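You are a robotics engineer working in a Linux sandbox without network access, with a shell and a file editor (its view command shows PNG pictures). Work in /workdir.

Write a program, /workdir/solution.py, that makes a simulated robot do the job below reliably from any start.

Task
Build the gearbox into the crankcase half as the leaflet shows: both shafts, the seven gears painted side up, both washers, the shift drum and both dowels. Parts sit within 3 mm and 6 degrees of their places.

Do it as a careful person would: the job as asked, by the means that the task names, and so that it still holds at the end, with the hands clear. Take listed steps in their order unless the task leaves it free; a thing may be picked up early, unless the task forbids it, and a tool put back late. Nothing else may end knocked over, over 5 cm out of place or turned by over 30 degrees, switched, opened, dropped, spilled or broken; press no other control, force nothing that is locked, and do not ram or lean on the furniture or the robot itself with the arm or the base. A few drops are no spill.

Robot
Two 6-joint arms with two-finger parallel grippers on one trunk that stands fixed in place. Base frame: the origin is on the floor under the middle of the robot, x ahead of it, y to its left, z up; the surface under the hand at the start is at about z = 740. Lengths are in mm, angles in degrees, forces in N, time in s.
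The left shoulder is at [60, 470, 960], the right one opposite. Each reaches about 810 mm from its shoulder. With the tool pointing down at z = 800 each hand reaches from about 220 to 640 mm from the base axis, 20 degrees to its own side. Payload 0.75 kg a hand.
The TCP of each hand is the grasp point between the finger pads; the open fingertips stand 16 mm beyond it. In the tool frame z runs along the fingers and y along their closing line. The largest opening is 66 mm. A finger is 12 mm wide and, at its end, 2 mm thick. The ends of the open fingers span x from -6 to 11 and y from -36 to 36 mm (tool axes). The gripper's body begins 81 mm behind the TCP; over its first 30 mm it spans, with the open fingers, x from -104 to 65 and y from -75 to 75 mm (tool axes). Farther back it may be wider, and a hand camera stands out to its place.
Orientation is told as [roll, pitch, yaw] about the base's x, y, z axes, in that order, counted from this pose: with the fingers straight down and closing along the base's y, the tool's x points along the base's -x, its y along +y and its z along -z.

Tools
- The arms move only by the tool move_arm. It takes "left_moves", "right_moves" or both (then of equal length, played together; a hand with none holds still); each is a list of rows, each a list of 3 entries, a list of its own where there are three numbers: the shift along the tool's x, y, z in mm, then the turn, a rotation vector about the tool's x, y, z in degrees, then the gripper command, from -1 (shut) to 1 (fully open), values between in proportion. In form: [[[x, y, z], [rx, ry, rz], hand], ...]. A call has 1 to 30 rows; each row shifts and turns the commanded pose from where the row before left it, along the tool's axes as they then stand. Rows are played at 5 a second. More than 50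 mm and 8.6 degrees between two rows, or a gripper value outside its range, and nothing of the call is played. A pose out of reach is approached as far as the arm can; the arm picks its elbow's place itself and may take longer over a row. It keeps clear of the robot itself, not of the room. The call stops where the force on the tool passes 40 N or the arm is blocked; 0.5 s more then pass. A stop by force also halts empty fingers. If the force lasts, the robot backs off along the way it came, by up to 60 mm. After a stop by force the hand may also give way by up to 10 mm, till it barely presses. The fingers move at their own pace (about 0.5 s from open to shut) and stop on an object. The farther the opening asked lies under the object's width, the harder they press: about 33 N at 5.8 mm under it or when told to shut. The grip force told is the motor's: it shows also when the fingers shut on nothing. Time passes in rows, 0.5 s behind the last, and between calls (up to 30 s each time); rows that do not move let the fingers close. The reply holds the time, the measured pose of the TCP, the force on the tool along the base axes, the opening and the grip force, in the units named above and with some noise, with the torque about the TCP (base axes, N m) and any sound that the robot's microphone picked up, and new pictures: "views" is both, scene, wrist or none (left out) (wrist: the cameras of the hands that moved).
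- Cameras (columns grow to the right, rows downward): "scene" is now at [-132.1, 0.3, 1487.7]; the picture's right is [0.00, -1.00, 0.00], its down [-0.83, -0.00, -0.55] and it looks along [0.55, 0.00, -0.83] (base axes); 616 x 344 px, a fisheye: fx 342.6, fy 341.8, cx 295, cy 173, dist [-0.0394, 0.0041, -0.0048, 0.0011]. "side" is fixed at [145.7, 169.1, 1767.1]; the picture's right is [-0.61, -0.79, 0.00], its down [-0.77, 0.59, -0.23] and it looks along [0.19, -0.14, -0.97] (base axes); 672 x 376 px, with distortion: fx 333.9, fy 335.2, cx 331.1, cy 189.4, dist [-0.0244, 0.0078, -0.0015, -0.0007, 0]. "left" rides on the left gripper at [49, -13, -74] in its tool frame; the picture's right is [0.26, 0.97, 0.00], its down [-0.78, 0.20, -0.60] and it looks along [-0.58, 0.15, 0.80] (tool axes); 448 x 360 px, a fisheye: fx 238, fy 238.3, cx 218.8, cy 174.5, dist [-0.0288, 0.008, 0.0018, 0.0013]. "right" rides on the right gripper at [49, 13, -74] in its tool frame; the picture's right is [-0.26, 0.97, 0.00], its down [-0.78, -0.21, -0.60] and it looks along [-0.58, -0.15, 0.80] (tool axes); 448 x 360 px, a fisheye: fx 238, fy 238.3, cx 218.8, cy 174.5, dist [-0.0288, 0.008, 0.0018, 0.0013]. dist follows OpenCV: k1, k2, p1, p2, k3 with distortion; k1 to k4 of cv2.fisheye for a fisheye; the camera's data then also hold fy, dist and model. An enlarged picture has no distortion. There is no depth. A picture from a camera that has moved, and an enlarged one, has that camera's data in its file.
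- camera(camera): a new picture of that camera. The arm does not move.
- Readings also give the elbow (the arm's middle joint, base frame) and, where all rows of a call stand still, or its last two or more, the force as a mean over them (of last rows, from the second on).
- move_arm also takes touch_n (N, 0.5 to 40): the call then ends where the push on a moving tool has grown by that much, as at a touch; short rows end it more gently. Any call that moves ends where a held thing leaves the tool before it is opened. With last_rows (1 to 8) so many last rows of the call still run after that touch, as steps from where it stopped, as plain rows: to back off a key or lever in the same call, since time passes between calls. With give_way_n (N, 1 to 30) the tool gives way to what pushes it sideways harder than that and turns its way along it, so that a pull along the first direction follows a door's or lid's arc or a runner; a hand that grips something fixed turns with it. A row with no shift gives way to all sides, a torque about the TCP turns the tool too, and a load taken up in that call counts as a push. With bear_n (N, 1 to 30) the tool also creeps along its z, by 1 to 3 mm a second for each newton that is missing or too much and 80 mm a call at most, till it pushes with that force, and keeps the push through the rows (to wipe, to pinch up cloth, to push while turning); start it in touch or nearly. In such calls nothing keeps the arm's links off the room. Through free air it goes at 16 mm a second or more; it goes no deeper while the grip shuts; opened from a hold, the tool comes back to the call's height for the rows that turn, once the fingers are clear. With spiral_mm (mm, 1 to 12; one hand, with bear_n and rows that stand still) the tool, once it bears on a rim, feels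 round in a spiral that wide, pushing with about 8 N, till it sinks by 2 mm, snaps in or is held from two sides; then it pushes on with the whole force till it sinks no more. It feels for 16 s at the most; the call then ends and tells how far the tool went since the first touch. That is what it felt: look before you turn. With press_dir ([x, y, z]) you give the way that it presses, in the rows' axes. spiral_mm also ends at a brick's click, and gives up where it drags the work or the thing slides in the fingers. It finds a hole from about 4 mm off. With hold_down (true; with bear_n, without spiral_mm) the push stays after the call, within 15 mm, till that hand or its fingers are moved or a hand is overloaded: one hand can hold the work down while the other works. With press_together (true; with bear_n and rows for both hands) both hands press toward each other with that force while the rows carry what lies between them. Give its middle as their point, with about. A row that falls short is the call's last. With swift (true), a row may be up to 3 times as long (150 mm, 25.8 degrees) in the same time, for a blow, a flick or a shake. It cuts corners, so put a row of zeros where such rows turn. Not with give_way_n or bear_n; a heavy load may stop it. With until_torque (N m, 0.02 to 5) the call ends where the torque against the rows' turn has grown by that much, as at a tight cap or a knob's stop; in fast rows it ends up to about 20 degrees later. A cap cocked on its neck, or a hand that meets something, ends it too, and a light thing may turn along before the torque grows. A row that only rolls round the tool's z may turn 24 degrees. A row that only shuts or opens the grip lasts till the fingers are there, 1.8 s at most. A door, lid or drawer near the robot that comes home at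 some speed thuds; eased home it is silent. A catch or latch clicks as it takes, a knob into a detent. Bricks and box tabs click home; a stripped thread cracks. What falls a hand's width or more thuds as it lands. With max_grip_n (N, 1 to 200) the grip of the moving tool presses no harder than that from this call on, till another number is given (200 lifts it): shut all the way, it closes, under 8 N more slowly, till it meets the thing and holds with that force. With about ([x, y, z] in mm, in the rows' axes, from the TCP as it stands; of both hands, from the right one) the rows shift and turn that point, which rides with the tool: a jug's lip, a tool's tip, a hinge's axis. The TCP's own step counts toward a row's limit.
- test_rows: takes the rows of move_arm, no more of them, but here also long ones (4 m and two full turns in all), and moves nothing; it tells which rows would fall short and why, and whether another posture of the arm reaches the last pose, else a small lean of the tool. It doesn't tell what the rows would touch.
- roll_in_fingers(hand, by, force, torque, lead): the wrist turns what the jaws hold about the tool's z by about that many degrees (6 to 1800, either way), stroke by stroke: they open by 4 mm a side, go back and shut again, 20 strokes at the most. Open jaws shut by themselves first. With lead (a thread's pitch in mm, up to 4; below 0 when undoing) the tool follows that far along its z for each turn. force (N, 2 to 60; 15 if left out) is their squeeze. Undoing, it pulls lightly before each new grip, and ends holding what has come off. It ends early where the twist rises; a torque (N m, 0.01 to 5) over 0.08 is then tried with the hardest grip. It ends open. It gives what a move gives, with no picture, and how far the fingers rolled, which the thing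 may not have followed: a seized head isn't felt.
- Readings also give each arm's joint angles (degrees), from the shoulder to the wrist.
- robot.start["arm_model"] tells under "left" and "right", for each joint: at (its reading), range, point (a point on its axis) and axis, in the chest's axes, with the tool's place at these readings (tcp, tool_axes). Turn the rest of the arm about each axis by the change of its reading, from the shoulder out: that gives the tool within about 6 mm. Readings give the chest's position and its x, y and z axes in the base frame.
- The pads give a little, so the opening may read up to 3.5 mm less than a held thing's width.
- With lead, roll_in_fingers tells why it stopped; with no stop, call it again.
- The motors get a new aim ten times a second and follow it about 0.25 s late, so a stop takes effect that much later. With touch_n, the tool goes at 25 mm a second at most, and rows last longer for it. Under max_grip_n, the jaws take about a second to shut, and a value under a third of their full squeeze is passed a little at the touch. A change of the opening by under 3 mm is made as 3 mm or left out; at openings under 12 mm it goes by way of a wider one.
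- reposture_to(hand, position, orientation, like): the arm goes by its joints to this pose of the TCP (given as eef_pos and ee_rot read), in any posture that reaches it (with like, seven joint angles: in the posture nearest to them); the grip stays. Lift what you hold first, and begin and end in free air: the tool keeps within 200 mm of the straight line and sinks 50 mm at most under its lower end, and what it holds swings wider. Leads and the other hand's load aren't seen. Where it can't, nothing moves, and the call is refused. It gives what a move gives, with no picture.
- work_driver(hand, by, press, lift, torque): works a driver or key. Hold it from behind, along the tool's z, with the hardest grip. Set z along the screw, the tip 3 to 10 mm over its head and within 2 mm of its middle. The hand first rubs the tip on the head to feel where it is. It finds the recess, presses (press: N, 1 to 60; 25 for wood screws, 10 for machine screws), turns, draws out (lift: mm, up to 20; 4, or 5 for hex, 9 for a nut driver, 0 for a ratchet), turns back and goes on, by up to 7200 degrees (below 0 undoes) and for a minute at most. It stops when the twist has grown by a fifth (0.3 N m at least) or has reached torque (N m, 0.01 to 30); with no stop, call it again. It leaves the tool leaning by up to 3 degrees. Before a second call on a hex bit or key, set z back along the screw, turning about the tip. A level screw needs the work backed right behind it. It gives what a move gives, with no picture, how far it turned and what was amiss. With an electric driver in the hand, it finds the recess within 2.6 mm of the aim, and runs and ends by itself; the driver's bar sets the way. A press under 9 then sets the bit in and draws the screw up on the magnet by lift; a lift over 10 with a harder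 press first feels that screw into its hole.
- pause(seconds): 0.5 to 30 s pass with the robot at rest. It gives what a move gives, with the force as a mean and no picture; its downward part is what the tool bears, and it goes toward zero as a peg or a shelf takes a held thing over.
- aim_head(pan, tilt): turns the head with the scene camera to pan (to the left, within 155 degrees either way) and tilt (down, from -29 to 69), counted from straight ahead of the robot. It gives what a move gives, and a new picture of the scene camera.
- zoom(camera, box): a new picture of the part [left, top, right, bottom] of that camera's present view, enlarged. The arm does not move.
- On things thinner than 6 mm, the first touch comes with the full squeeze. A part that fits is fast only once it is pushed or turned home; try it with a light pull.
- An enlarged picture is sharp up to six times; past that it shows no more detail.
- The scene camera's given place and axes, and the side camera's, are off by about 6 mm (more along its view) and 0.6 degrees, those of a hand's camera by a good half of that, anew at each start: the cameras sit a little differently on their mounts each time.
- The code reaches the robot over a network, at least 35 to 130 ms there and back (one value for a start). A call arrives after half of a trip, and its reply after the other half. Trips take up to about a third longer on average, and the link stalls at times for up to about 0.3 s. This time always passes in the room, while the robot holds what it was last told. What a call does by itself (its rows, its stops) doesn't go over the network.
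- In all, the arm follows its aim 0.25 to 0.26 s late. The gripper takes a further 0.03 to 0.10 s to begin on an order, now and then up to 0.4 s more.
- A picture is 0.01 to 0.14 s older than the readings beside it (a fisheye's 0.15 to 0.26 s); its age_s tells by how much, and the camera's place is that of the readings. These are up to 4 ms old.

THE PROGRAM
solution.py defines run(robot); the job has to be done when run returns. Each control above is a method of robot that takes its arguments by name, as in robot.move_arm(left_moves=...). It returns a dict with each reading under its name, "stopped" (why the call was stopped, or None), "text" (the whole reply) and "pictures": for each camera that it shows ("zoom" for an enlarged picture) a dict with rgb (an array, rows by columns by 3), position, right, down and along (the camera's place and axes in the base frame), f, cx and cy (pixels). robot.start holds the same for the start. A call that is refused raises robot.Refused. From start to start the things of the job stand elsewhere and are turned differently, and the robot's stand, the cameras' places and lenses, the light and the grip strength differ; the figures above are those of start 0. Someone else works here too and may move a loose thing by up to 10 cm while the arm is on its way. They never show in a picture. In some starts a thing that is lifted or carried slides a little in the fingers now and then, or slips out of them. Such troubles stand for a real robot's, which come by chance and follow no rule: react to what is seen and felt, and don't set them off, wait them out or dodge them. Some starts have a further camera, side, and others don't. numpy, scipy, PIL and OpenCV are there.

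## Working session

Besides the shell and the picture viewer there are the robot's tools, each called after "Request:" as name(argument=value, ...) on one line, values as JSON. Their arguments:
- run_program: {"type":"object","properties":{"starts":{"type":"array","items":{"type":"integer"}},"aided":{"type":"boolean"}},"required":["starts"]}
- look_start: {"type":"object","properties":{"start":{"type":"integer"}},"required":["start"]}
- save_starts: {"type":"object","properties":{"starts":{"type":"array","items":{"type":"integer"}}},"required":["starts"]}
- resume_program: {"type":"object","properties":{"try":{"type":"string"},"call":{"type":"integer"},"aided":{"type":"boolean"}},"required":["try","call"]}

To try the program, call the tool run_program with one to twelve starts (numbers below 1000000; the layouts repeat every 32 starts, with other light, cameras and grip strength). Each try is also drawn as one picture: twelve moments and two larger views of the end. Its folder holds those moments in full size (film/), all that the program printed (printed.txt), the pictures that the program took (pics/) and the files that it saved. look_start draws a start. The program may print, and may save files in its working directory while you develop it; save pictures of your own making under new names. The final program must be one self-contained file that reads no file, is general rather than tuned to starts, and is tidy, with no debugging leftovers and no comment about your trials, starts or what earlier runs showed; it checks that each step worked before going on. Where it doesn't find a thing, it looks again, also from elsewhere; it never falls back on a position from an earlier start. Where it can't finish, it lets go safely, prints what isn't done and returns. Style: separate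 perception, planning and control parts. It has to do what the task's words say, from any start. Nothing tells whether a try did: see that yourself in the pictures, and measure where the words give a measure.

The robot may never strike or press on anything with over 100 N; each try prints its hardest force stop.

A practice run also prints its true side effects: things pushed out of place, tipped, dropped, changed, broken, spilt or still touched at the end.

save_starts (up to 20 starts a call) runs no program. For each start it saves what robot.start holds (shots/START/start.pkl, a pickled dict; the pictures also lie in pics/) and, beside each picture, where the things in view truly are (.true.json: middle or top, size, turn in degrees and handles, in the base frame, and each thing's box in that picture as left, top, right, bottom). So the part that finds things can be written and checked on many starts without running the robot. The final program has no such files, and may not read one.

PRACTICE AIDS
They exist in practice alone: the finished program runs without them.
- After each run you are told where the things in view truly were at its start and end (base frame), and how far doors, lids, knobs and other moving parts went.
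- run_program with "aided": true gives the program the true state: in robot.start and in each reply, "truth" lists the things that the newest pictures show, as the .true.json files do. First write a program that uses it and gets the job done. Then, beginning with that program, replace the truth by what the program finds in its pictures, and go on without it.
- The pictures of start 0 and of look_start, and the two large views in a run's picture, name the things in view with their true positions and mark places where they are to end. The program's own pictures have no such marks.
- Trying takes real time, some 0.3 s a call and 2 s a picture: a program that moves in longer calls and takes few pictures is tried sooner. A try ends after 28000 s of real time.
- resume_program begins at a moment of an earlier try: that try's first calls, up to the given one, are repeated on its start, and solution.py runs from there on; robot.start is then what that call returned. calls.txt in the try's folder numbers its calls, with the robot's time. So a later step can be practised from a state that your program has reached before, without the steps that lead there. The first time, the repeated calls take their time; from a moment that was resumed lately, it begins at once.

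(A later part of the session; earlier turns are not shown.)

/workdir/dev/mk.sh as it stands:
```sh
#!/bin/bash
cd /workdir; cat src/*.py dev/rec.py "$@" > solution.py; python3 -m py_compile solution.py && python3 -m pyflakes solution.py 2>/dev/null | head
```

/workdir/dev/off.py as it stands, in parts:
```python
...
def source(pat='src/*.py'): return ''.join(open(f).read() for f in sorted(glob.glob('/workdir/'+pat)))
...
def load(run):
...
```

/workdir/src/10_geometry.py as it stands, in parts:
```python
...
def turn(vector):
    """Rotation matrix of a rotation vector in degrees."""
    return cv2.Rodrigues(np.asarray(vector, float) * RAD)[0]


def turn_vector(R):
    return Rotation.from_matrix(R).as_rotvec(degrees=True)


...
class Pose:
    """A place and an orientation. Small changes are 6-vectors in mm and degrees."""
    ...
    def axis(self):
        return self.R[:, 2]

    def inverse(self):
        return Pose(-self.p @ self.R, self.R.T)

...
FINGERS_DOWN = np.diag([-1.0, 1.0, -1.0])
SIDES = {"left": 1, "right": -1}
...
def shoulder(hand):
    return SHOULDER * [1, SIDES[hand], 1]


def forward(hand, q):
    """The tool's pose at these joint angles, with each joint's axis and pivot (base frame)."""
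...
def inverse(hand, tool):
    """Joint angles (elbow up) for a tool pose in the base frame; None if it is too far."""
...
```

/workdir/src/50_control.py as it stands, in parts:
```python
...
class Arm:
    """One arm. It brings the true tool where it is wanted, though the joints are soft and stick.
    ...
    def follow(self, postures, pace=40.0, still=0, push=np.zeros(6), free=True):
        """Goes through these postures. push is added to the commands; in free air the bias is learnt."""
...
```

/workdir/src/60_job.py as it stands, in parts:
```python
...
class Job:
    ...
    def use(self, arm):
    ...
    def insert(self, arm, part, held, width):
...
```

```bash
cd /workdir; cat > dev/j3.py <<'EOF'
import sys; sys.path.insert(0,'/workdir/dev')
from off import *
exec(source('src/[01]*.py'))
log,notes=load(sys.argv[1]); h=sys.argv[2]
def rd(r,h):
    R=Rotation.from_euler("xyz", r[h+"_ee_rot"], degrees=True).as_matrix()
    return Pose(r[h+"_eef_pos"],R@FINGERS_DOWN)
def cyl(P):
    d=P.p-shoulder(h); r=np.hypot(*d[:2]); u=d*[1,1,0]/r
    return np.array([r,d[2],np.degrees(np.arctan2(P.axis@u,-P.axis[2])),np.arctan2(d[1],d[0])*500])
cmd=rd(log[0][2],h); pq=pc=cyl(cmd)
for i,(n,k,r) in enumerate(log):
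    if n=='move_arm' and h+'_moves' in k:
        for s,t,g in k[h+'_moves']: cmd=cmd@Pose(s,turn(t))
        j=i
        while j+1<len(log) and log[j+1][0]=='pause': j+=1
        qe=cyl(rd(log[j][2],h)); qc=cyl(cmd)
        print(i,'dc',(qc-pc),'dq',(qe-pq),'lead',(qc-qe),log[j][2][h+'_joint angles'])
        pq,pc=qe,qc
EOF
python3 dev/j3.py 009 left
```

```text
1 dc [ 68.32 -92.21  -0.09 194.17] dq [ 65.98 -88.6    0.12 193.39] lead [ 2.34 -3.61 -0.21  0.79] [29.9, 35.2, 0.0, 65.7, 0.4, 79.8, -0.2]
3 dc [-2.7  -3.04 -0.6  -0.  ] dq [-0.94 -4.   -0.8   0.03] lead [ 0.58 -2.65 -0.01  0.75] [29.8, 35.7, 0.0, 65.4, 0.5, 80.3, -0.2]
6 dc [-1.36 -1.51 -0.3  -0.  ] dq [-0.12 -1.8   0.   -0.18] lead [-0.66 -2.36 -0.31  0.93] [29.8, 35.8, 0.0, 65.7, 0.5, 79.9, -0.2]
9 dc [-0.68 -0.75 -0.15 -0.  ] dq [-0.35 -0.3  -0.1  -0.2 ] lead [-1.   -2.81 -0.36  1.13] [29.8, 35.8, 0.0, 65.7, 0.6, 80.0, -0.2]
12 dc [-0.69 -0.75 -0.15 -0.  ] dq [-0.61 -1.1  -0.2   0.45] lead [-1.07 -2.46 -0.31  0.68] [29.8, 35.8, 0.0, 65.9, 0.6, 80.0, -0.2]
15 dc [0.69 0.75 0.15 0.  ] dq [-0.14 -0.3  -0.    0.04] lead [-0.25 -1.41 -0.16  0.65] [29.8, 35.8, 0.0, 65.9, 0.6, 80.0, -0.2]
18 dc [0.68 0.75 0.15 0.  ] dq [ 0.15  0.8   0.   -0.25] lead [ 0.28 -1.46 -0.01  0.9 ] [29.8, 35.9, 0.0, 65.7, 0.6, 80.2, -0.2]
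21 dc [1.36 1.51 0.3  0.  ] dq [ 0.68  1.6   0.   -0.18] lead [ 0.96 -1.55  0.29  1.08] [29.8, 35.9, 0.0, 65.2, 0.6, 80.6, -0.2]
24 dc [2.7  3.04 0.6  0.  ] dq [1.91 1.3  0.4  0.29] lead [1.75 0.19 0.49 0.79] [29.8, 36.0, 0.0, 64.9, 0.6, 80.4, -0.2]
27 dc [-2.7  -3.04 -0.6  -0.  ] dq [-0.21 -1.4  -0.   -0.23] lead [-0.74 -1.45 -0.11  1.02] [29.8, 36.0, 0.0, 65.2, 0.6, 80.1, -0.2]
30 dc [2.7  3.04 0.6  0.  ] dq [ 0.72 -0.3   0.2  -0.04] lead [1.24 1.89 0.29 1.07] [29.8, 36.0, 0.0, 65.2, 0.6, 80.0, -0.2]
33 dc [-2.09  0.04 -0.6  -0.  ] dq [-0.31 -0.2  -0.1  -0.06] lead [-0.54  2.13 -0.21  1.13] [29.8, 36.0, 0.0, 65.2, 0.6, 80.0, -0.2]
36 dc [-1.05  0.03 -0.3  -0.  ] dq [-2.06  0.5  -0.6  -0.04] lead [0.48 1.66 0.09 1.16] [29.8, 36.0, 0.0, 65.1, 0.6, 80.7, -0.2]
39 dc [-0.52  0.02 -0.15 -0.  ] dq [-0.05  0.    0.    0.08] lead [ 0.    1.68 -0.06  1.08] [29.8, 36.0, 0.0, 65.1, 0.6, 80.7, -0.2]
42 dc [-0.52  0.02 -0.15 -0.  ] dq [-0.36  0.3  -0.1   0.02] lead [-0.16  1.39 -0.11  1.06] [29.8, 36.1, 0.0, 65.0, 0.6, 80.9, -0.4]
45 dc [ 0.52 -0.02  0.15  0.  ] dq [ 0.14  0.1   0.   -0.04] lead [0.23 1.28 0.04 1.09] [29.8, 36.1, 0.0, 65.0, 0.6, 80.9, -0.4]
48 dc [ 0.52 -0.02  0.15  0.  ] dq [ 0.14  0.5  -0.1  -0.04] lead [0.61 0.76 0.29 1.13] [29.8, 36.1, 0.0, 64.8, 0.6, 81.1, -0.4]
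51 dc [ 1.05 -0.03  0.3   0.  ] dq [1.34 0.   0.4  0.08] lead [0.32 0.73 0.19 1.05] [29.8, 36.1, 0.0, 64.8, 0.6, 80.7, -0.4]
54 dc [ 2.09 -0.04  0.6   0.  ] dq [1.29 0.1  0.3  0.16] lead [1.12 0.59 0.49 0.89] [29.8, 36.1, 0.0, 64.8, 0.6, 80.4, -0.4]
57 dc [-2.09  0.04 -0.6  -0.  ] dq [-0.4  -0.1  -0.1  -0.11] lead [-0.57  0.73 -0.01  1.  ] [29.8, 36.1, 0.0, 64.8, 0.6, 80.6, -0.4]
60 dc [ 2.09 -0.04  0.6   0.  ] dq [ 1.2  -0.2   0.3   0.11] lead [0.31 0.89 0.29 0.88] [29.8, 36.2, 0.0, 64.7, 0.6, 80.2, -0.4]
63 dc [ -3.25 -26.95  -3.    -0.  ] dq [ -2.41 -22.    -2.4   -0.23] lead [-0.53 -4.06 -0.31  1.11] [29.9, 38.7, 0.0, 64.7, 0.5, 80.2, -0.3]
66 dc [-0.4  -2.68 -0.3  -0.  ] dq [-0.05 -1.6  -0.2   0.08] lead [-0.88 -5.14 -0.41  1.03] [29.9, 38.9, 0.0, 64.6, 0.5, 80.2, -0.3]
69 dc [-0.21 -1.34 -0.15 -0.  ] dq [ 0.01 -1.6  -0.1  -0.22] lead [-1.1  -4.88 -0.46  1.25] [29.9, 39.0, 0.0, 64.6, 0.5, 80.2, -0.3]
72 dc [-0.21 -1.34 -0.15 -0.  ] dq [-0.09 -2.    0.1  -0.05] lead [-1.22 -4.22 -0.71  1.29] [29.9, 39.1, 0.0, 64.9, 0.5, 79.8, -0.3]
75 dc [-0.87 -5.36 -0.6  -0.  ] dq [-1.29 -5.1  -0.7  -0.16] lead [-0.81 -4.48 -0.61  1.46] [29.9, 39.7, 0.0, 64.9, 0.5, 79.9, -0.3]
78 dc [0.73 4.46 0.5  0.  ] dq [-0.58 -0.4  -0.2   0.01] lead [0.51 0.38 0.09 1.45] [29.9, 39.7, 0.0, 65.0, 0.5, 80.0, -0.3]
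81 dc [0.69 4.47 0.5  0.  ] dq [ 0.  -0.2  0.   0. ] lead [1.2  5.05 0.59 1.45] [29.9, 39.7, 0.0, 65.0, 0.5, 80.0, -0.3]
84 dc [0.65 4.48 0.5  0.  ] dq [ 0.22  0.5  -0.    0.01] lead [1.63 9.03 1.09 1.44] [29.9, 39.7, 0.0, 65.0, 0.5, 80.0, -0.3]
87 dc [0.62 4.48 0.5  0.  ] dq [ 0.08  1.1   0.   -0.52] lead [ 2.17 12.41  1.59  1.96] [29.9, 39.6, 0.0, 64.8, 0.6, 80.2, -0.3]
90 dc [0.58 4.49 0.5  0.  ] dq [ 0.14  1.2   0.1  -0.04] lead [ 2.61 15.7   1.99  1.99] [29.9, 39.5, 0.0, 64.7, 0.6, 80.3, -0.3]
93 dc [0.33 2.69 0.3  0.  ] dq [0.86 2.3  0.4  0.49] lead [ 2.07 16.09  1.89  1.5 ] [29.9, 39.3, 0.0, 64.8, 0.5, 80.1, -0.3]
96 dc [0.16 1.35 0.15 0.  ] dq [-0.05  1.1  -0.    0.08] lead [ 2.28 16.34  2.04  1.42] [29.9, 39.2, 0.0, 64.7, 0.5, 80.3, -0.3]
99 dc [0.6 5.4 0.6 0. ] dq [ 0.77  4.8   0.6  -0.13] lead [ 2.11 16.94  2.04  1.55] [29.9, 38.6, 0.0, 64.7, 0.6, 80.2, -0.3]
102 dc [-1.03 -8.99 -1.   -0.  ] dq [-0.27 -0.8  -0.    0.07] lead [1.35 8.75 1.04 1.48] [29.9, 38.6, 0.0, 64.9, 0.6, 80.0, -0.3]
105 dc [-1.18 -8.97 -1.   -0.  ] dq [-0.19  0.2  -0.    0.12] lead [ 0.36 -0.42  0.04  1.36] [29.9, 38.6, 0.0, 64.9, 0.5, 80.1, -0.3]
108 dc [-0.65 -4.48 -0.5  -0.  ] dq [ 0.05 -0.3  -0.1  -0.08] lead [-0.34 -4.6  -0.36  1.44] [29.9, 38.6, 0.0, 64.8, 0.6, 80.1, -0.3]
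111 dc [-0.41 -2.68 -0.3  -0.  ] dq [ 0.45 -1.1   0.1   0.03] lead [-1.2  -6.18 -0.76  1.41] [29.9, 38.8, 0.0, 64.9, 0.6, 79.9, -0.3]
114 dc [ 0.    0.    0.   -5.24] dq [-0.17 -1.2  -0.1  -4.16] lead [-1.03 -4.98 -0.66  0.33] [30.4, 38.9, 0.0, 64.9, 0.4, 79.9, -0.3]
117 dc [ 0.    0.   -0.   -2.62] dq [-0.28 -0.5  -0.1  -1.64] lead [-0.75 -4.48 -0.56 -0.65] [30.6, 38.9, 0.0, 64.9, 0.5, 79.9, -0.3]
120 dc [-0.    0.    0.   -1.31] dq [-0.  -0.6 -0.  -1.7] lead [-0.75 -3.88 -0.56 -0.25] [30.8, 39.0, 0.0, 64.9, 0.5, 79.9, -0.3]
123 dc [ 0.    0.    0.   -1.31] dq [ 0.05  0.1  -0.1  -0.65] lead [-0.8  -3.98 -0.46 -0.91] [30.8, 39.0, 0.0, 64.9, 0.5, 79.9, -0.4]
126 dc [-0.    0.   -0.    1.31] dq [-0.12 -0.3   0.   -0.18] lead [-0.68 -3.68 -0.46  0.58] [30.9, 39.0, 0.0, 64.9, 0.5, 80.0, -0.4]
129 dc [0.   0.   0.   1.31] dq [-0.24 -0.4  -0.1   0.2 ] lead [-0.44 -3.28 -0.36  1.69] [30.8, 39.1, 0.0, 64.8, 0.5, 80.0, -0.4]
132 dc [0.   0.   0.   2.62] dq [-0.06 -0.6  -0.    2.58] lead [-0.37 -2.68 -0.36  1.74] [30.5, 39.1, 0.0, 64.9, 0.6, 80.0, -0.4]
135 dc [ 0.   -0.    0.    5.24] dq [-0.21  0.1  -0.2   4.97] lead [-0.16 -2.78 -0.16  2.  ] [29.9, 39.2, 0.0, 64.8, 0.6, 80.2, -0.5]
138 dc [ 0.    0.    0.   -5.24] dq [-0.01 -0.5  -0.   -3.85] lead [-0.16 -2.28 -0.16  0.61] [30.4, 39.2, 0.0, 64.8, 0.6, 80.1, -0.5]
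141 dc [-0.   -0.   -0.    5.24] dq [ 0.01 -0.6  -0.    3.06] lead [-0.17 -1.68 -0.16  2.79] [30.0, 39.2, 0.0, 64.9, 0.6, 80.0, -0.5]
144 dc [-0.39 -0.92 -0.01 -0.25] dq [ 0.04 -0.1   0.1   0.13] lead [-0.59 -2.5  -0.27  2.4 ] [30.0, 39.2, 0.0, 64.9, 0.6, 79.9, -0.5]
146 dc [ 1.7  -0.35  0.3  -1.25] dq [ 0.09 -0.1  -0.    0.05] lead [ 1.03 -2.75  0.03  1.1 ] [30.0, 39.3, 0.0, 64.9, 0.6, 79.9, -0.5]
148 dc [2.79 2.42 0.67 3.97] dq [2.23 1.7  0.4  2.27] lead [ 1.59 -2.03  0.29  2.8 ] [29.9, 39.3, 0.0, 64.4, 0.3, 79.9, -0.5]
150 dc [ 0.77 -1.47  0.09 -1.42] dq [ 1.68  0.5   0.4  -0.29] lead [ 0.69 -4.01 -0.01  1.67] [29.8, 39.4, 0.0, 64.3, 0.5, 79.7, -0.4]
152 dc [ 1.77  1.1   0.4  -0.85] dq [ 1.75 -0.2   0.5  -0.03] lead [ 0.71 -2.71 -0.11  0.85] [29.9, 39.4, 0.0, 64.3, 0.3, 79.1, -0.3]
154 dc [0.05 0.62 0.02 1.23] dq [ 0.  -0.2  0.   0. ] lead [ 0.76 -1.89 -0.09  2.08] [29.9, 39.4, 0.0, 64.3, 0.3, 79.1, -0.3]
156 dc [ 0.27 -1.22  0.19  0.14] dq [ 1.26 -0.8   0.3   0.59] lead [-0.24 -2.31 -0.2   1.63] [29.8, 39.4, 0.0, 64.4, 0.5, 78.7, -0.3]
158 dc [-2.41 -1.6  -0.74 -1.88] dq [-2.49 -0.4  -0.8  -0.27] lead [-0.16 -3.51 -0.15  0.03] [29.8, 39.5, 0.0, 64.3, 0.5, 79.4, 0.2]
160 dc [-0.92 -2.68 -0.35 -2.05] dq [ 0.15 -0.7   0.1  -2.37] lead [-1.23 -5.49 -0.6   0.35] [30.0, 39.5, 0.0, 64.4, 0.5, 79.2, 0.4]
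162 dc [ 0.62 -1.44  0.19  1.56] dq [ 0.17 -0.7  -0.    0.1 ] lead [-0.79 -6.23 -0.41  1.82] [30.0, 39.6, 0.0, 64.4, 0.5, 79.1, 0.4]
164 dc [-3.04 -1.07 -0.52  0.96] dq [-1.23 -1.8  -0.2   0.31] lead [-2.6  -5.5  -0.73  2.46] [30.0, 39.6, 0.0, 64.6, 0.5, 79.1, 0.4]
166 dc [-1.49 -3.12 -0.47 -1.13] dq [-2.35 -3.3  -0.51  0.25] lead [-1.74 -5.32 -0.69  1.08] [30.2, 39.7, 0.0, 65.3, -0.1, 78.9, 0.7]
168 dc [-2.15 -2.12 -0.3  -0.75] dq [-1.91 -2.   -0.4  -0.29] lead [-1.99 -5.45 -0.58  0.62] [30.3, 39.7, 0.0, 65.6, -0.2, 78.9, 0.6]
170 dc [-0.43 -3.46 -0.28  0.3 ] dq [-0.67 -2.9  -0.   -0.04] lead [-1.75 -6.01 -0.86  0.96] [30.3, 39.7, 0.0, 66.2, -0.3, 78.4, 0.6]
172 dc [-0.29 -2.03 -0.05  1.19] dq [-0.67 -2.9  -0.3  -0.04] lead [-1.37 -5.14 -0.62  2.19] [30.2, 40.0, 0.0, 66.4, 0.0, 78.2, 0.6]
174 dc [-0.01 -1.71 -0.21  0.87] dq [-0.28 -1.6  -0.2   0.86] lead [-1.1  -5.24 -0.63  2.2 ] [30.2, 40.1, 0.0, 66.4, -0.1, 78.2, 1.0]
176 dc [1.91 3.19 0.4  0.57] dq [ 0.07 -0.4  -0.11  1.06] lead [ 0.74 -1.66 -0.12  1.71] [30.2, 40.3, 0.0, 66.1, -0.5, 78.5, 1.0]
178 dc [-0.33  0.17  0.14  1.  ] dq [0.31 0.1  0.   0.06] lead [ 0.1  -1.59  0.01  2.64] [30.2, 40.3, 0.0, 66.0, -0.6, 78.5, 1.0]
180 dc [0.99 0.35 0.16 3.36] dq [0.07 0.5  0.   3.42] lead [ 1.02 -1.74  0.18  2.58] [29.8, 40.4, 0.0, 65.9, -0.6, 78.5, 1.0]
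182 dc [-3.28 -1.08 -0.66 -1.46] dq [-0.74 -0.9  -0.2  -0.3 ] lead [-1.52 -1.92 -0.28  1.43] [29.8, 40.4, 0.0, 66.1, -0.5, 78.5, 1.3]
184 dc [-0.21 -1.43 -0.12 -0.36] dq [-0.97 -0.3  -0.2   0.48] lead [-0.76 -3.05 -0.2   0.59] [29.8, 40.4, 0.0, 66.1, -0.6, 78.7, 1.4]
186 dc [2.19 0.43 0.52 2.75] dq [ 1.73 -0.7   0.5   0.4 ] lead [-0.29 -1.92 -0.18  2.94] [29.8, 40.4, 0.0, 66.2, -0.8, 78.2, 1.4]
188 dc [-2.08 -1.89 -0.72 -1.13] dq [-2.28 -0.1  -0.8  -0.03] lead [-0.09 -3.71 -0.1   1.84] [29.8, 40.5, 0.0, 66.1, -0.8, 79.0, 1.4]
190 dc [-1.43 -2.42 -0.47  3.38] dq [ 0.13 -0.6   0.1   2.78] lead [-1.65 -5.53 -0.67  2.43] [29.5, 40.5, 0.0, 66.1, -0.7, 78.8, 1.4]
192 dc [ 4.42  3.57  1.01 -0.46] dq [2.59 0.7  0.3  0.07] lead [ 0.17 -2.66  0.05  1.9 ] [29.5, 40.8, 0.0, 65.5, -0.7, 78.8, 1.6]
```

```bash
cd /workdir; cat > dev/exp6.py <<'EOF'
def main(robot):
    arms = {h: Arm(robot, h) for h in SIDES}
    Q = {'left': np.array([30., 35, 65, 0, 80, 0]), 'right': np.array([55., 50, 42, 0, 88, 0])}
    arms['left'].follow([Q['left']], still=2); arms['right'].follow([Q['right'] - [0,10,0,0,0,0], Q['right']], still=2)
    cmd = {h: arms[h].command.copy() for h in arms}
    def go(seq, **k):
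        mv = {}
        for h in arms:
            rows = []
            for d in seq:
                a = forward(h, cmd[h])[0]; cmd[h] = cmd[h] + d; b = forward(h, cmd[h])[0]
                s = a.inverse() @ b; rows.append([s.p.tolist(), turn_vector(s.R).tolist(), 1])
            mv[h + '_moves'] = rows
        robot.move_arm(**mv, **k)
    Z = np.zeros(6); W = np.array([0, 0, 0, 0, 0, 1.])
    for variant in range(5):
        rng = np.random.default_rng(0); at = Z
        for k in range(24):
            to = rng.normal(0, 0.3, 6) * [0.5, 0.3, 1, 0.5, 1, 0.5] if k < 23 else Z
            d = to - at; at = to
            go([[d], [d, Z, Z], [d + 2 * W, -2 * W], [d + 6 * W, -6 * W], [d + 2 * W, -4 * W, 4 * W, -2 * W]][variant])
EOF
dev/mk.sh dev/exp6.py
cat > dev/j4.py <<'EOF'
import sys; sys.path.insert(0,'/workdir/dev')
from off import *
exec(source('src/[01]*.py'))
log,notes=load(sys.argv[1])
def rd(r,h):
    R=Rotation.from_euler("xyz", r[h+"_ee_rot"], degrees=True).as_matrix()
    return Pose(r[h+"_eef_pos"],R@FINGERS_DOWN)
for h in SIDES:
    def cyl(P):
        d=P.p-shoulder(h); r=np.hypot(*d[:2]); u=d*[1,1,0]/r
        return np.array([r,d[2],np.degrees(np.arctan2(P.axis@u,-P.axis[2])),np.arctan2(d[1],d[0])*r])
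    cmd=rd(log[0][2],h); L=[]; D=[]; pc=cmd
    for i,(n,k,r) in enumerate(log):
        if n=='move_arm' and h+'_moves' in k:
            for s,t,g in k[h+'_moves']: cmd=cmd@Pose(s,turn(t))
            L.append(np.r_[cyl(cmd)-cyl(rd(r,h)),inverse(h,cmd)-inverse(h,rd(r,h))]); D.append(np.r_[cyl(cmd)-cyl(pc),inverse(h,cmd)-inverse(h,pc)]); pc=cmd
    L=np.array(L[1:]).reshape(-1,24,10); D=np.array(D[1:]).reshape(-1,24,10)
    for v in range(len(L)):
        sg=np.sign(D[v]); k=((L[v]-L[v].mean(0))*sg).mean(0)
        print(h,v,'sd',L[v].std(0),'play',k,'rest',(L[v]-k*sg).std(0))
EOF
```

```text
(no output)
```

Request:
run_program(starts=[0], aided=true)

```text
start 0: the program ran to its end; ended at 135 s after 122 calls; force stops 0; side effects: none; picture: runs/010_start0/film.png
truly, at the start (base frame, mm): main shaft middle [500.0, -205.0, 803.0], turned 90.0 degrees; countershaft middle [450.0, -255.0, 795.0], turned 90.0 degrees; red marked gear middle [456.0, 224.0, 748.0], turned 156.0 degrees; yellow marked gear middle [637.0, 203.0, 748.0], turned -73.0 degrees; green marked gear middle [419.0, 149.0, 748.0], turned -180.0 degrees; blue marked gear middle [269.0, -80.0, 748.0], turned -63.0 degrees; white marked gear middle [239.0, 162.0, 748.0], turned 0.0 degrees; orange marked gear middle [247.0, 27.0, 748.0], turned -61.0 degrees; purple marked gear middle [302.0, 195.0, 748.0], turned 158.0 degrees; thrust washer middle [282.0, -200.0, 748.0], turned 90.0 degrees; case dowel middle [282.0, -336.0, 750.0], turned 117.0 degrees; thrust washer middle [264.0, -293.0, 741.0], turned 56.0 degrees; case dowel middle [366.0, -306.0, 750.0], turned 103.0 degrees; shift drum middle [232.0, -195.0, 785.0], turned 158.0 degrees; yellow bullet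 plug middle [324.0, -386.0, 746.0], turned 0.0 degrees; red bullet plug middle [252.0, -386.0, 746.0], turned 0.0 degrees
truly, at the end (base frame, mm): main shaft middle [500.0, -205.0, 803.0], turned 90.0 degrees; countershaft middle [450.0, -255.0, 795.0], turned 90.0 degrees; red marked gear middle [456.0, 224.0, 748.0], turned 156.0 degrees; yellow marked gear middle [637.0, 203.0, 748.0], turned -73.0 degrees; green marked gear middle [419.0, 149.0, 748.0], turned -180.0 degrees; blue marked gear middle [269.0, -80.0, 748.0], turned -63.0 degrees; white marked gear middle [239.0, 162.0, 748.0], turned 0.0 degrees; orange marked gear middle [247.0, 27.0, 748.0], turned -61.0 degrees; purple marked gear middle [302.0, 195.0, 748.0], turned 158.0 degrees; thrust washer middle [282.0, -200.0, 748.0], turned 90.0 degrees; case dowel middle [282.0, -336.0, 750.0], turned 117.0 degrees; thrust washer middle [264.0, -293.0, 741.0], turned 56.0 degrees; case dowel middle [366.0, -306.0, 750.0], turned 103.0 degrees; shift drum middle [232.0, -195.0, 785.0], turned 158.0 degrees; gearbox leaflet middle [689.0, -88.0, 873.0], turned -97.0 degrees; yellow bullet plug middle [324.0, -386.0, 746.0], turned 0.0 degrees
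calls 123 real 89 cpu 1
```

```bash
cd /workdir; python3 dev/j4.py 010
```

```text
left 0 sd [1.03 1.49 0.28 1.12 0.13 0.16 0.22 0.16 0.19 0.14] play [0.59 0.75 0.13 0.72 0.1  0.04 0.12 0.09 0.11 0.04] rest [0.84 1.28 0.24 0.86 0.09 0.15 0.19 0.13 0.16 0.13]
left 1 sd [0.99 1.01 0.25 0.9  0.13 0.1  0.2  0.17 0.19 0.12] play [0.65 0.47 0.13 0.49 0.07 0.05 0.13 0.09 0.1  0.04] rest [0.74 0.9  0.21 0.76 0.11 0.08 0.15 0.14 0.16 0.11]
left 2 sd [0.93 0.97 0.21 0.88 0.11 0.08 0.2  0.1  0.17 0.17] play [0.57 0.49 0.14 0.55 0.07 0.06 0.15 0.01 0.09 0.06] rest [0.73 0.84 0.16 0.69 0.08 0.05 0.12 0.1  0.14 0.16]
left 3 sd [0.95 0.82 0.21 0.88 0.1  0.09 0.21 0.11 0.18 0.13] play [0.55 0.5  0.11 0.54 0.07 0.06 0.13 0.03 0.11 0.02] rest [0.77 0.65 0.18 0.69 0.07 0.06 0.17 0.1  0.14 0.13]
left 4 sd [0.77 1.   0.18 0.67 0.08 0.08 0.19 0.11 0.17 0.18] play [ 0.4   0.44  0.07  0.41  0.05  0.06  0.12  0.01  0.07 -0.05] rest [0.65 0.9  0.17 0.53 0.06 0.05 0.15 0.11 0.16 0.17]
right 0 sd [0.67 1.95 0.22 1.24 0.13 0.17 0.32 0.14 0.36 0.12] play [0.3  0.13 0.1  0.76 0.09 0.05 0.04 0.08 0.17 0.07] rest [0.6  1.95 0.19 0.97 0.09 0.16 0.32 0.11 0.31 0.1 ]
right 1 sd [0.47 1.79 0.13 1.07 0.12 0.09 0.29 0.12 0.27 0.13] play [ 0.1   0.12  0.01  0.72  0.07  0.04 -0.02  0.07  0.08  0.04] rest [0.46 1.79 0.13 0.78 0.09 0.07 0.29 0.1  0.26 0.12]
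right 2 sd [0.46 1.33 0.12 1.08 0.12 0.08 0.25 0.12 0.22 0.11] play [ 0.26  0.11  0.04  0.7   0.09  0.05  0.01  0.06 -0.01 -0.03] rest [0.38 1.33 0.11 0.82 0.08 0.07 0.25 0.11 0.22 0.11]
right 3 sd [0.45 1.5  0.12 0.89 0.08 0.07 0.25 0.09 0.24 0.13] play [ 0.23 -0.32  0.05  0.53  0.06  0.06  0.01  0.05 -0.07  0.02] rest [0.39 1.47 0.11 0.71 0.05 0.04 0.25 0.07 0.23 0.13]
right 4 sd [0.49 1.76 0.15 1.05 0.08 0.1  0.29 0.06 0.24 0.12] play [-0.03 -0.11  0.    0.43  0.06  0.06 -0.03  0.02 -0.02 -0.03] rest [0.48 1.75 0.15 0.95 0.06 0.08 0.29 0.06 0.24 0.12]
```

```bash
cd /workdir; cat > dev/j5.py <<'EOF'
import sys; sys.path.insert(0,'/workdir/dev')
from off import *
exec(source('src/[01]*.py'))
def rd(r,h):
    R=Rotation.from_euler("xyz", r[h+"_ee_rot"], degrees=True).as_matrix()
    return Pose(r[h+"_eef_pos"],R@FINGERS_DOWN)
import matplotlib; matplotlib.use('Agg')
EOF
python3 dev/j5.py 2>&1 | tail -1
cat > dev/j5.py <<'EOF'
import sys; sys.path.insert(0,'/workdir/dev')
from off import *
exec(source('src/[01]*.py'))
def rd(r,h):
    R=Rotation.from_euler("xyz", r[h+"_ee_rot"], degrees=True).as_matrix()
    return Pose(r[h+"_eef_pos"],R@FINGERS_DOWN)
log,notes=load('010'); h='left'
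cmd=rd(log[0][2],h); C=[];Q=[]
for i,(n,k,r) in enumerate(log):
    if n=='move_arm' and h+'_moves' in k:
        for s,t,g in k[h+'_moves']: cmd=cmd@Pose(s,turn(t))
        C.append(inverse(h,cmd)); Q.append(inverse(h,rd(r,h)))
C=np.array(C[1:]).reshape(5,24,6);Q=np.array(Q[1:]).reshape(5,24,6); C0=np.array([30., 35, 65, 0, 80, 0])
for j in (0,3,2,4):
    print('joint',j)
    print(' cmd',C[0,:,j]-C0[j])
    for v in range(5): print('  ',v,(Q[v,:,j]-C0[j]))
EOF
python3 dev/j5.py
```

```text
ModuleNotFoundError: No module named 'matplotlib'
joint 0
 cmd [-0.07  0.11 -0.44 -0.03  0.05 -0.24 -0.19  0.11  0.18 -0.28 -0.16  0.15  0.06 -0.08 -0.28 -0.13 -0.07 -0.11 -0.43  0.01  0.03 -0.3  -0.04 -0.09]
   0 [-0.17 -0.16 -0.33 -0.25 -0.15 -0.19 -0.18 -0.16 -0.01 -0.13 -0.13 -0.02  0.04  0.03 -0.15 -0.15 -0.13 -0.13 -0.37 -0.21 -0.2  -0.22 -0.15 -0.14]
   1 [-0.13  0.01 -0.33 -0.08 -0.08 -0.04 -0.06 -0.05 -0.01 -0.28 -0.27 -0.16 -0.12 -0.12 -0.25 -0.25 -0.23 -0.24 -0.24 -0.18 -0.11 -0.16 -0.18 -0.2 ]
   2 [-0.14 -0.02 -0.39 -0.25 -0.09 -0.28 -0.28 -0.01  0.07 -0.16 -0.16 -0.02 -0.02 -0.   -0.15 -0.15 -0.13 -0.16 -0.42 -0.3  -0.22 -0.28 -0.16 -0.14]
   3 [-0.12 -0.02 -0.34 -0.14 -0.02 -0.11 -0.1  -0.03  0.08 -0.09 -0.11 -0.03  0.07  0.   -0.21 -0.15 -0.19 -0.17 -0.38 -0.09 -0.08 -0.2  -0.16 -0.11]
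   4 [-0.07  0.1  -0.25 -0.08 -0.01 -0.14 -0.13  0.08  0.2  -0.14 -0.14  0.09  0.09 -0.03 -0.17 -0.14 -0.15 -0.16 -0.27  0.06  0.04 -0.1  -0.08 -0.08]
joint 3
 cmd [ 0.08 -0.13 -0.05  0.26 -0.08  0.14  0.28  0.01 -0.12  0.16 -0.01 -0.27 -0.14 -0.03  0.25 -0.05 -0.15 -0.13  0.08  0.17 -0.15 -0.09  0.22  0.06]
   0 [0.51 0.51 0.51 0.51 0.51 0.61 0.61 0.61 0.61 0.61 0.51 0.1  0.1  0.1  0.61 0.61 0.3  0.3  0.61 0.61 0.6  0.4  0.41 0.41]
   1 [0.4  0.2  0.4  0.4  0.4  0.41 0.41 0.41 0.41 0.71 0.7  0.5  0.4  0.4  0.71 0.71 0.4  0.4  0.4  0.5  0.2  0.2  0.71 0.71]
   2 [0.51 0.41 0.4  0.81 0.41 0.71 0.82 0.52 0.41 0.61 0.61 0.21 0.31 0.21 0.62 0.21 0.21 0.31 0.71 0.72 0.4  0.3  0.52 0.41]
   3 [0.62 0.41 0.41 0.71 0.31 0.52 0.82 0.52 0.32 0.31 0.41 0.42 0.31 0.51 0.72 0.31 0.41 0.31 0.41 0.51 0.3  0.31 0.82 0.61]
   4 [0.62 0.21 0.21 0.81 0.31 0.62 0.62 0.32 0.31 0.61 0.52 0.31 0.32 0.51 0.72 0.41 0.41 0.41 0.41 0.43 0.11 0.11 0.63 0.61]
joint 2
 cmd [ 0.11 -0.29 -0.45 -0.12 -0.3  -0.13  0.16 -0.    0.03  0.05  0.44  0.11  0.47 -0.02  0.09 -0.21 -0.48  0.18 -0.25  0.35 -0.06 -0.25 -0.08 -0.08]
   0 [ 0.32 -0.11 -0.26 -0.34 -0.3  -0.21 -0.31 -0.34 -0.29 -0.13 -0.04  0.07  0.03 -0.14 -0.16 -0.21 -0.15 -0.15 -0.24  0.01 -0.07 -0.63 -0.35 -0.32]
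   1 [-0.37 -0.42 -0.55 -0.4  -0.34 -0.37 -0.39 -0.28 -0.19 -0.05  0.31  0.27  0.29  0.22 -0.15 -0.22 -0.64 -0.34 -0.34 -0.23 -0.11 -0.28 -0.23 -0.26]
   2 [-0.24 -0.34 -0.31 -0.33 -0.31 -0.34 -0.29 -0.22 -0.35 -0.32  0.13  0.05  0.17  0.06 -0.29 -0.11 -0.42 -0.4  -0.5  -0.18 -0.23 -0.42 -0.52 -0.25]
   3 [-0.25 -0.27 -0.55 -0.56 -0.55 -0.49 -0.01 -0.14 -0.16 -0.23 -0.13 -0.16 -0.11 -0.11 -0.25 -0.11 -0.67 -0.55 -0.52 -0.47 -0.46 -0.45 -0.47 -0.43]
   4 [-0.47 -0.45 -0.64 -0.66 -0.63 -0.47 -0.09 -0.47 -0.44 -0.41 -0.38 -0.31 -0.09 -0.33 -0.51 -0.52 -0.56 -0.48 -0.53 -0.5  -0.6  -0.77 -0.69 -0.59]
joint 4
 cmd [-0.24 -0.27 -0.24 -0.28 -0.22 -0.02 -0.46  0.36 -0.08 -0.44  0.02 -0.06 -0.28 -0.19 -0.31 -0.01  0.07 -0.29 -0.1   0.17 -0.12 -0.39  0.34 -0.08]
   0 [-0.07 -0.09 -0.05 -0.01 -0.08 -0.12 -0.    0.51  0.15 -0.25  0.04 -0.06 -0.07  0.15  0.16  0.18  0.07  0.07  0.13  0.1   0.16  0.32  0.22  0.29]
   1 [ 0.21  0.08  0.01 -0.24 -0.29  0.02  0.02  0.04 -0.02 -0.08  0.04  0.06 -0.16 -0.12  0.08  0.23  0.42  0.11  0.11  0.25  0.08  0.06  0.52  0.32]
   2 [-0.17  0.09 -0.01 -0.01 -0.03  0.1  -0.03  0.73  0.21  0.15  0.04  0.19  0.08  0.05  0.27  0.08  0.23  0.13  0.17  0.13  0.25  0.13  0.57 -0.03]
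   3 [ 0.27 -0.01  0.08  0.08  0.09  0.12 -0.53  0.49  0.3   0.13 -0.01  0.31  0.19 -0.12  0.15  0.    0.37  0.21 -0.03  0.37  0.24  0.05  0.66  0.36]
   4 [ 0.38  0.06  0.19  0.21 -0.06  0.14 -0.42  0.74  0.43 -0.2   0.45  0.46  0.18  0.18  0.39  0.43  0.28  0.34  0.28  0.54  0.36  0.37  0.67  0.2 ]
```

```bash
cd /workdir; cat > dev/j6.py <<'EOF'
import sys; sys.path.insert(0,'/workdir/dev')
from off import *
exec(source('src/[01]*.py'))
def rd(r,h):
    R=Rotation.from_euler("xyz", r[h+"_ee_rot"], degrees=True).as_matrix()
    return Pose(r[h+"_eef_pos"],R@FINGERS_DOWN)
log,notes=load('010')
for h in SIDES:
    def cyl(P):
        d=P.p-shoulder(h); r=np.hypot(*d[:2]); u=d*[1,1,0]/r
        return np.array([r,d[2],np.degrees(np.arctan2(P.axis@u,-P.axis[2])),np.arctan2(d[1],d[0])*515])
    cmd=rd(log[0][2],h); C=[];Q=[]
    for i,(n,k,r) in enumerate(log):
        if n=='move_arm' and h+'_moves' in k:
            for s,t,g in k[h+'_moves']: cmd=cmd@Pose(s,turn(t))
            C.append(cyl(cmd)); Q.append(cyl(rd(r,h)))
    C=np.array(C[1:]).reshape(5,24,4);Q=np.array(Q[1:]).reshape(5,24,4); C0=C[0,-1]
    for j in (0,3,1):
        print(h,'axis',j)
        print('   cmd',np.round(C[0,:,j]-C0[j],1))
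        for v in range(5):
            c=C[v,:,j]; q=Q[v,:,j]; best=[]
            for w in np.arange(0,2.5,0.1):
                x=c[0]; P=[]
                for ci in c: x=np.clip(x,ci-w,ci+w); P.append(x)
                best.append(((q-P)[2:].std(),w))
            print('    ',v,np.round(q-q.mean()+c.mean()-C0[j],1),'sd %.2f w %.1f'%min(best))
EOF
python3 dev/j6.py
```

```text
left axis 0
   cmd [-0.3  1.5  2.3  0.8  1.5  0.   0.3 -1.9 -0.6  0.6 -2.6 -1.  -1.7 -0.  -0.   0.2  1.3 -0.3  0.8 -2.7 -0.   1.8 -1.5  0. ]
     0 [-1.5  0.3  0.8  1.   1.1  0.8  0.8 -0.8  0.2  0.9 -0.5 -0.7 -0.5 -0.6 -0.6 -0.4 -0.3 -0.3 -0.1 -1.1 -1.   0.9  0.1 -0.3] sd 0.35 w 1.6
     1 [ 0.3  0.9  1.7  1.9  1.9  0.9  0.9  0.3  0.1 -0.2 -2.2 -2.2 -1.5 -1.3 -0.4 -0.6  0.6  0.3  0.3 -0.6 -0.6  0.2 -1.6 -0.8] sd 0.59 w 0.9
     2 [ 1.   0.5  0.8  0.8  0.8  0.5  0.8 -2.2  0.2  0.2 -1.4 -1.6 -1.8 -1.2 -0.4 -0.5  0.4  0.6  0.9 -0.3 -0.5  0.7 -0.4  0.5] sd 0.60 w 1.0
     3 [-0.8  0.3  1.1  1.2  1.1  0.7  0.9 -2.1 -1.4 -0.5 -0.4 -1.4 -1.2 -0.1 -0.4 -0.5  0.7  0.7  1.4 -0.2  0.1  0.8 -1.2 -0.4] sd 0.62 w 0.9
     4 [-0.4  0.6  0.9  1.   1.7  0.3  0.6 -1.7 -0.8  1.3 -1.1 -1.5 -1.5 -0.4 -0.4 -0.5  0.3 -0.3  0.1 -0.9  0.1  0.8 -0.6  0.6] sd 0.58 w 0.6
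left axis 3
   cmd [-0.2 -1.1  3.5 -1.3 -0.7  1.1  0.1 -1.7 -1.8  1.4  0.8 -1.  -0.7  0.3  1.1  0.8  0.5  0.9  3.  -1.3 -0.3  2.4 -1.   0. ]
     0 [ 0.2  0.1  1.7  1.   0.1  0.1 -0.1 -0.2 -1.6 -0.5 -0.2  0.2 -0.2 -0.2 -0.3 -0.3  0.6  0.6  1.7  0.2  0.2  1.   0.4  0.3] sd 0.40 w 1.4
     1 [ 0.2 -0.4  1.9 -0.2 -0.3 -0.6 -0.5 -0.6 -0.9  0.5  0.4  0.   0.1  0.   0.2  0.2  1.1  1.1  1.1  0.2  0.7  1.2 -0.5 -0.2] sd 0.45 w 1.2
     2 [-0.1 -0.8  2.5 -0.2 -0.2  0.4  0.1 -1.4 -1.6 -0.3 -0.3 -0.2 -0.5 -0.3 -0.4  1.   0.8  0.7  1.7  0.6  1.   1.8  0.   0.2] sd 0.58 w 1.2
     3 [-0.2 -0.4  2.5 -0.4 -0.  -0.  -1.1 -0.7 -1.   0.5  0.4 -0.3 -0.9 -1.   0.2  1.1  1.1  1.2  2.8 -0.1  0.4  1.5 -0.6 -0.3] sd 0.57 w 0.8
     4 [-0.4 -0.5  2.7 -0.9  0.2  0.3  0.2 -0.7 -1.7  0.3  0.6 -0.7 -0.7 -0.4  0.2  1.   1.1  1.2  2.1 -0.9  0.4  1.6 -0.3 -0.2] sd 0.45 w 0.7
left axis 1
   cmd [-0.9  0.3  2.1 -0.7  1.1  0.4 -1.1 -1.  -1.6 -1.  -1.7 -2.  -2.3 -1.9 -1.4 -0.6  2.5 -0.5  0.6 -1.5 -0.8  0.7 -1.   0. ]
     0 [ 0.7  0.6  1.3  1.4  0.9  0.9  0.7  0.7  0.3  0.  -0.6 -1.1 -1.3 -1.8 -1.8 -1.8 -1.7 -1.7 -1.5 -2.6 -2.4 -0.4 -1.1 -1.2] sd 1.13 w 1.4
     1 [ 1.6  1.2  1.8  1.   0.8  0.8  0.8 -0.4 -0.6 -0.6 -2.7 -2.6 -2.7 -2.6 -1.4 -1.2  1.6 -0.  -0.  -1.1 -1.2 -1.2 -1.3 -1.4] sd 0.74 w 0.5
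     2 [-0.2  0.   0.1  0.  -0.1  0.1  0.   0.   0.1 -0.3 -2.2 -2.1 -2.6 -2.4 -0.8 -1.   0.   0.1  0.1 -0.8 -0.9  0.   0.1 -0.7] sd 0.61 w 1.5
     3 [-0.2 -0.1  0.5  0.5  0.6  0.2 -2.  -1.4 -1.4 -1.4 -1.4 -1.3 -1.3 -1.4 -1.3 -1.2  0.8  0.8  0.5 -0.2 -0.4 -0.3 -0.2 -0.1] sd 0.56 w 0.9
     4 [-0.  -0.1  0.3  0.4 -0.1 -0.3 -2.1 -0.3 -0.3 -0.5 -0.8 -1.4 -2.1 -1.3 -0.9 -0.6 -0.4 -0.4 -0.2 -0.4 -0.7  0.5 -0.  -0.3] sd 0.57 w 1.9
right axis 0
   cmd [-0.1  1.3  2.   0.7  1.3 -0.   0.4 -1.9 -0.6  0.7 -2.2 -0.9 -1.3 -0.1  0.1  0.   1.  -0.1  0.7 -2.4 -0.   1.7 -1.6  0. ]
     0 [-0.5  0.5  2.3  0.6  1.1  1.1  0.8 -0.4 -1.1  0.4 -2.1 -1.6 -1.3  0.1  0.2 -0.1  1.8 -0.  -0.1 -2.5 -1.   0.8 -0.1 -0.1] sd 0.56 w 0.4
     1 [ 0.1  1.   0.9  0.3  0.9 -0.1  0.8 -1.2  0.   0.4 -1.8 -0.6 -1.   0.2  0.2  0.1  1.7  0.6  0.8 -2.5 -0.7  1.4 -2.2 -0.5] sd 0.48 w 0.1
     2 [ 0.1  0.9  2.   1.1  1.9  1.   0.1 -1.8 -1.5  0.3 -1.5 -1.1 -0.9 -0.3 -0.2 -0.3  1.4 -0.3  0.4 -2.1 -0.7  1.5 -1.1  0.3] sd 0.38 w 0.3
     3 [ 0.6  0.7  1.8  1.7  0.8 -0.3 -0.  -1.8 -1.4  0.6 -1.8 -1.1 -1.2 -0.1 -0.   0.6  1.5  0.1  1.4 -2.6 -0.6  1.4 -1.4 -0.1] sd 0.40 w 0.2
     4 [ 0.3  1.4  1.3  1.3  1.9  0.8  0.8 -2.1 -0.   1.3 -2.4 -0.4 -1.6  0.1  0.4 -0.   0.7 -0.6  0.4 -3.3 -0.5  1.5 -1.6 -0.8] sd 0.50 w 0.0
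right axis 3
   cmd [ 0.2  1.2 -3.5  1.2  0.8 -1.1 -0.2  1.7  1.9 -1.4 -0.8  1.1  0.7 -0.2 -1.1 -0.7 -0.4 -0.8 -3.   1.3  0.4 -2.4  1.   0. ]
     0 [-0.9  0.3 -2.3 -0.8 -0.1  0.  -0.1  1.1  1.2 -0.3 -0.2  0.5  0.4  0.7 -0.  -0.3 -0.7 -0.9 -1.2 -0.3  0.2 -1.2  0.4  0.1] sd 0.44 w 1.0
     1 [ 0.3  0.5 -1.7  0.6  0.7  0.1  0.2  1.   1.2 -0.1 -0.2  0.3  0.1  0.2 -0.4 -0.8 -1.3 -1.  -1.3 -0.2 -0.5 -1.  -0.3 -0.9] sd 0.52 w 1.2
     2 [-0.9 -0.3 -2.  -0.1  0.1  0.2  0.4  1.5  1.1 -0.2 -0.8  0.2  0.8  0.9 -0.2 -0.6 -0.6 -1.1 -1.7 -0.1 -0.2 -1.2  0.6 -0.3] sd 0.47 w 0.9
     3 [-0.1  0.8 -2.   0.8  0.3 -0.3 -0.4  1.5  1.5 -0.4 -0.9  0.3  0.4  0.4  0.3 -0.7 -0.7 -1.3 -2.2  0.6  0.2 -1.6 -0.5 -0.6] sd 0.44 w 0.8
     4 [-0.2  0.1 -2.2  1.2  0.3 -0.3  0.4  1.4  1.5 -0.5 -0.8  0.6  1.4  0.9  0.3 -0.7 -0.9 -1.3 -2.7 -0.1 -0.4 -1.9  0.1 -0.5] sd 0.56 w 0.7
right axis 1
   cmd [-0.9  0.2  2.1 -0.7  1.1  0.4 -1.1 -1.1 -1.7 -1.  -1.6 -2.2 -2.3 -2.1 -1.5 -0.7  2.6 -0.4  0.6 -1.5 -0.9  0.6 -1.1  0. ]
     0 [ 2.2  2.4  2.1  2.   1.4  1.2  0.1 -1.8 -2.  -1.4 -3.1 -1.3 -0.8  0.4 -3.4 -3.6  4.  -4.1 -2.4 -5.3 -0.3 -0.6 -0.5  1.6] sd 1.84 w 0.4
     1 [ 1.5  1.2  1.4 -2.7  0.7  0.2 -1.2 -0.4  2.1 -2.4 -4.6  0.7 -0.8 -1.  -2.5 -2.4  5.  -0.6  0.4 -5.7 -1.9  0.9 -0.6 -0.5] sd 1.77 w 0.3
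     2 [-2.9 -0.   2.   2.3  2.2  2.2 -2.1 -1.4 -2.8 -1.4 -0.9  0.9 -2.5 -2.1 -2.  -0.3  2.4 -3.4  0.3 -2.2 -1.7  1.5 -0.4 -0.7] sd 1.30 w 0.2
     3 [-1.4 -0.8  1.8  0.9  1.1 -0.9 -0.8 -0.5 -0.5 -1.6 -2.2 -3.1 -5.5 -2.  -2.7  2.2  2.1 -1.3  4.9 -1.5 -1.2 -1.  -0.9  1.2] sd 1.55 w 0.0
     4 [-2.2  0.9  1.   1.1  3.5  2.5 -0.8 -2.8  1.5 -0.9 -2.   0.  -4.9 -1.7 -2.2  2.   1.8 -3.2  0.4 -5.3 -1.5  0.2 -1.7  0. ] sd 1.81 w 0.0
```

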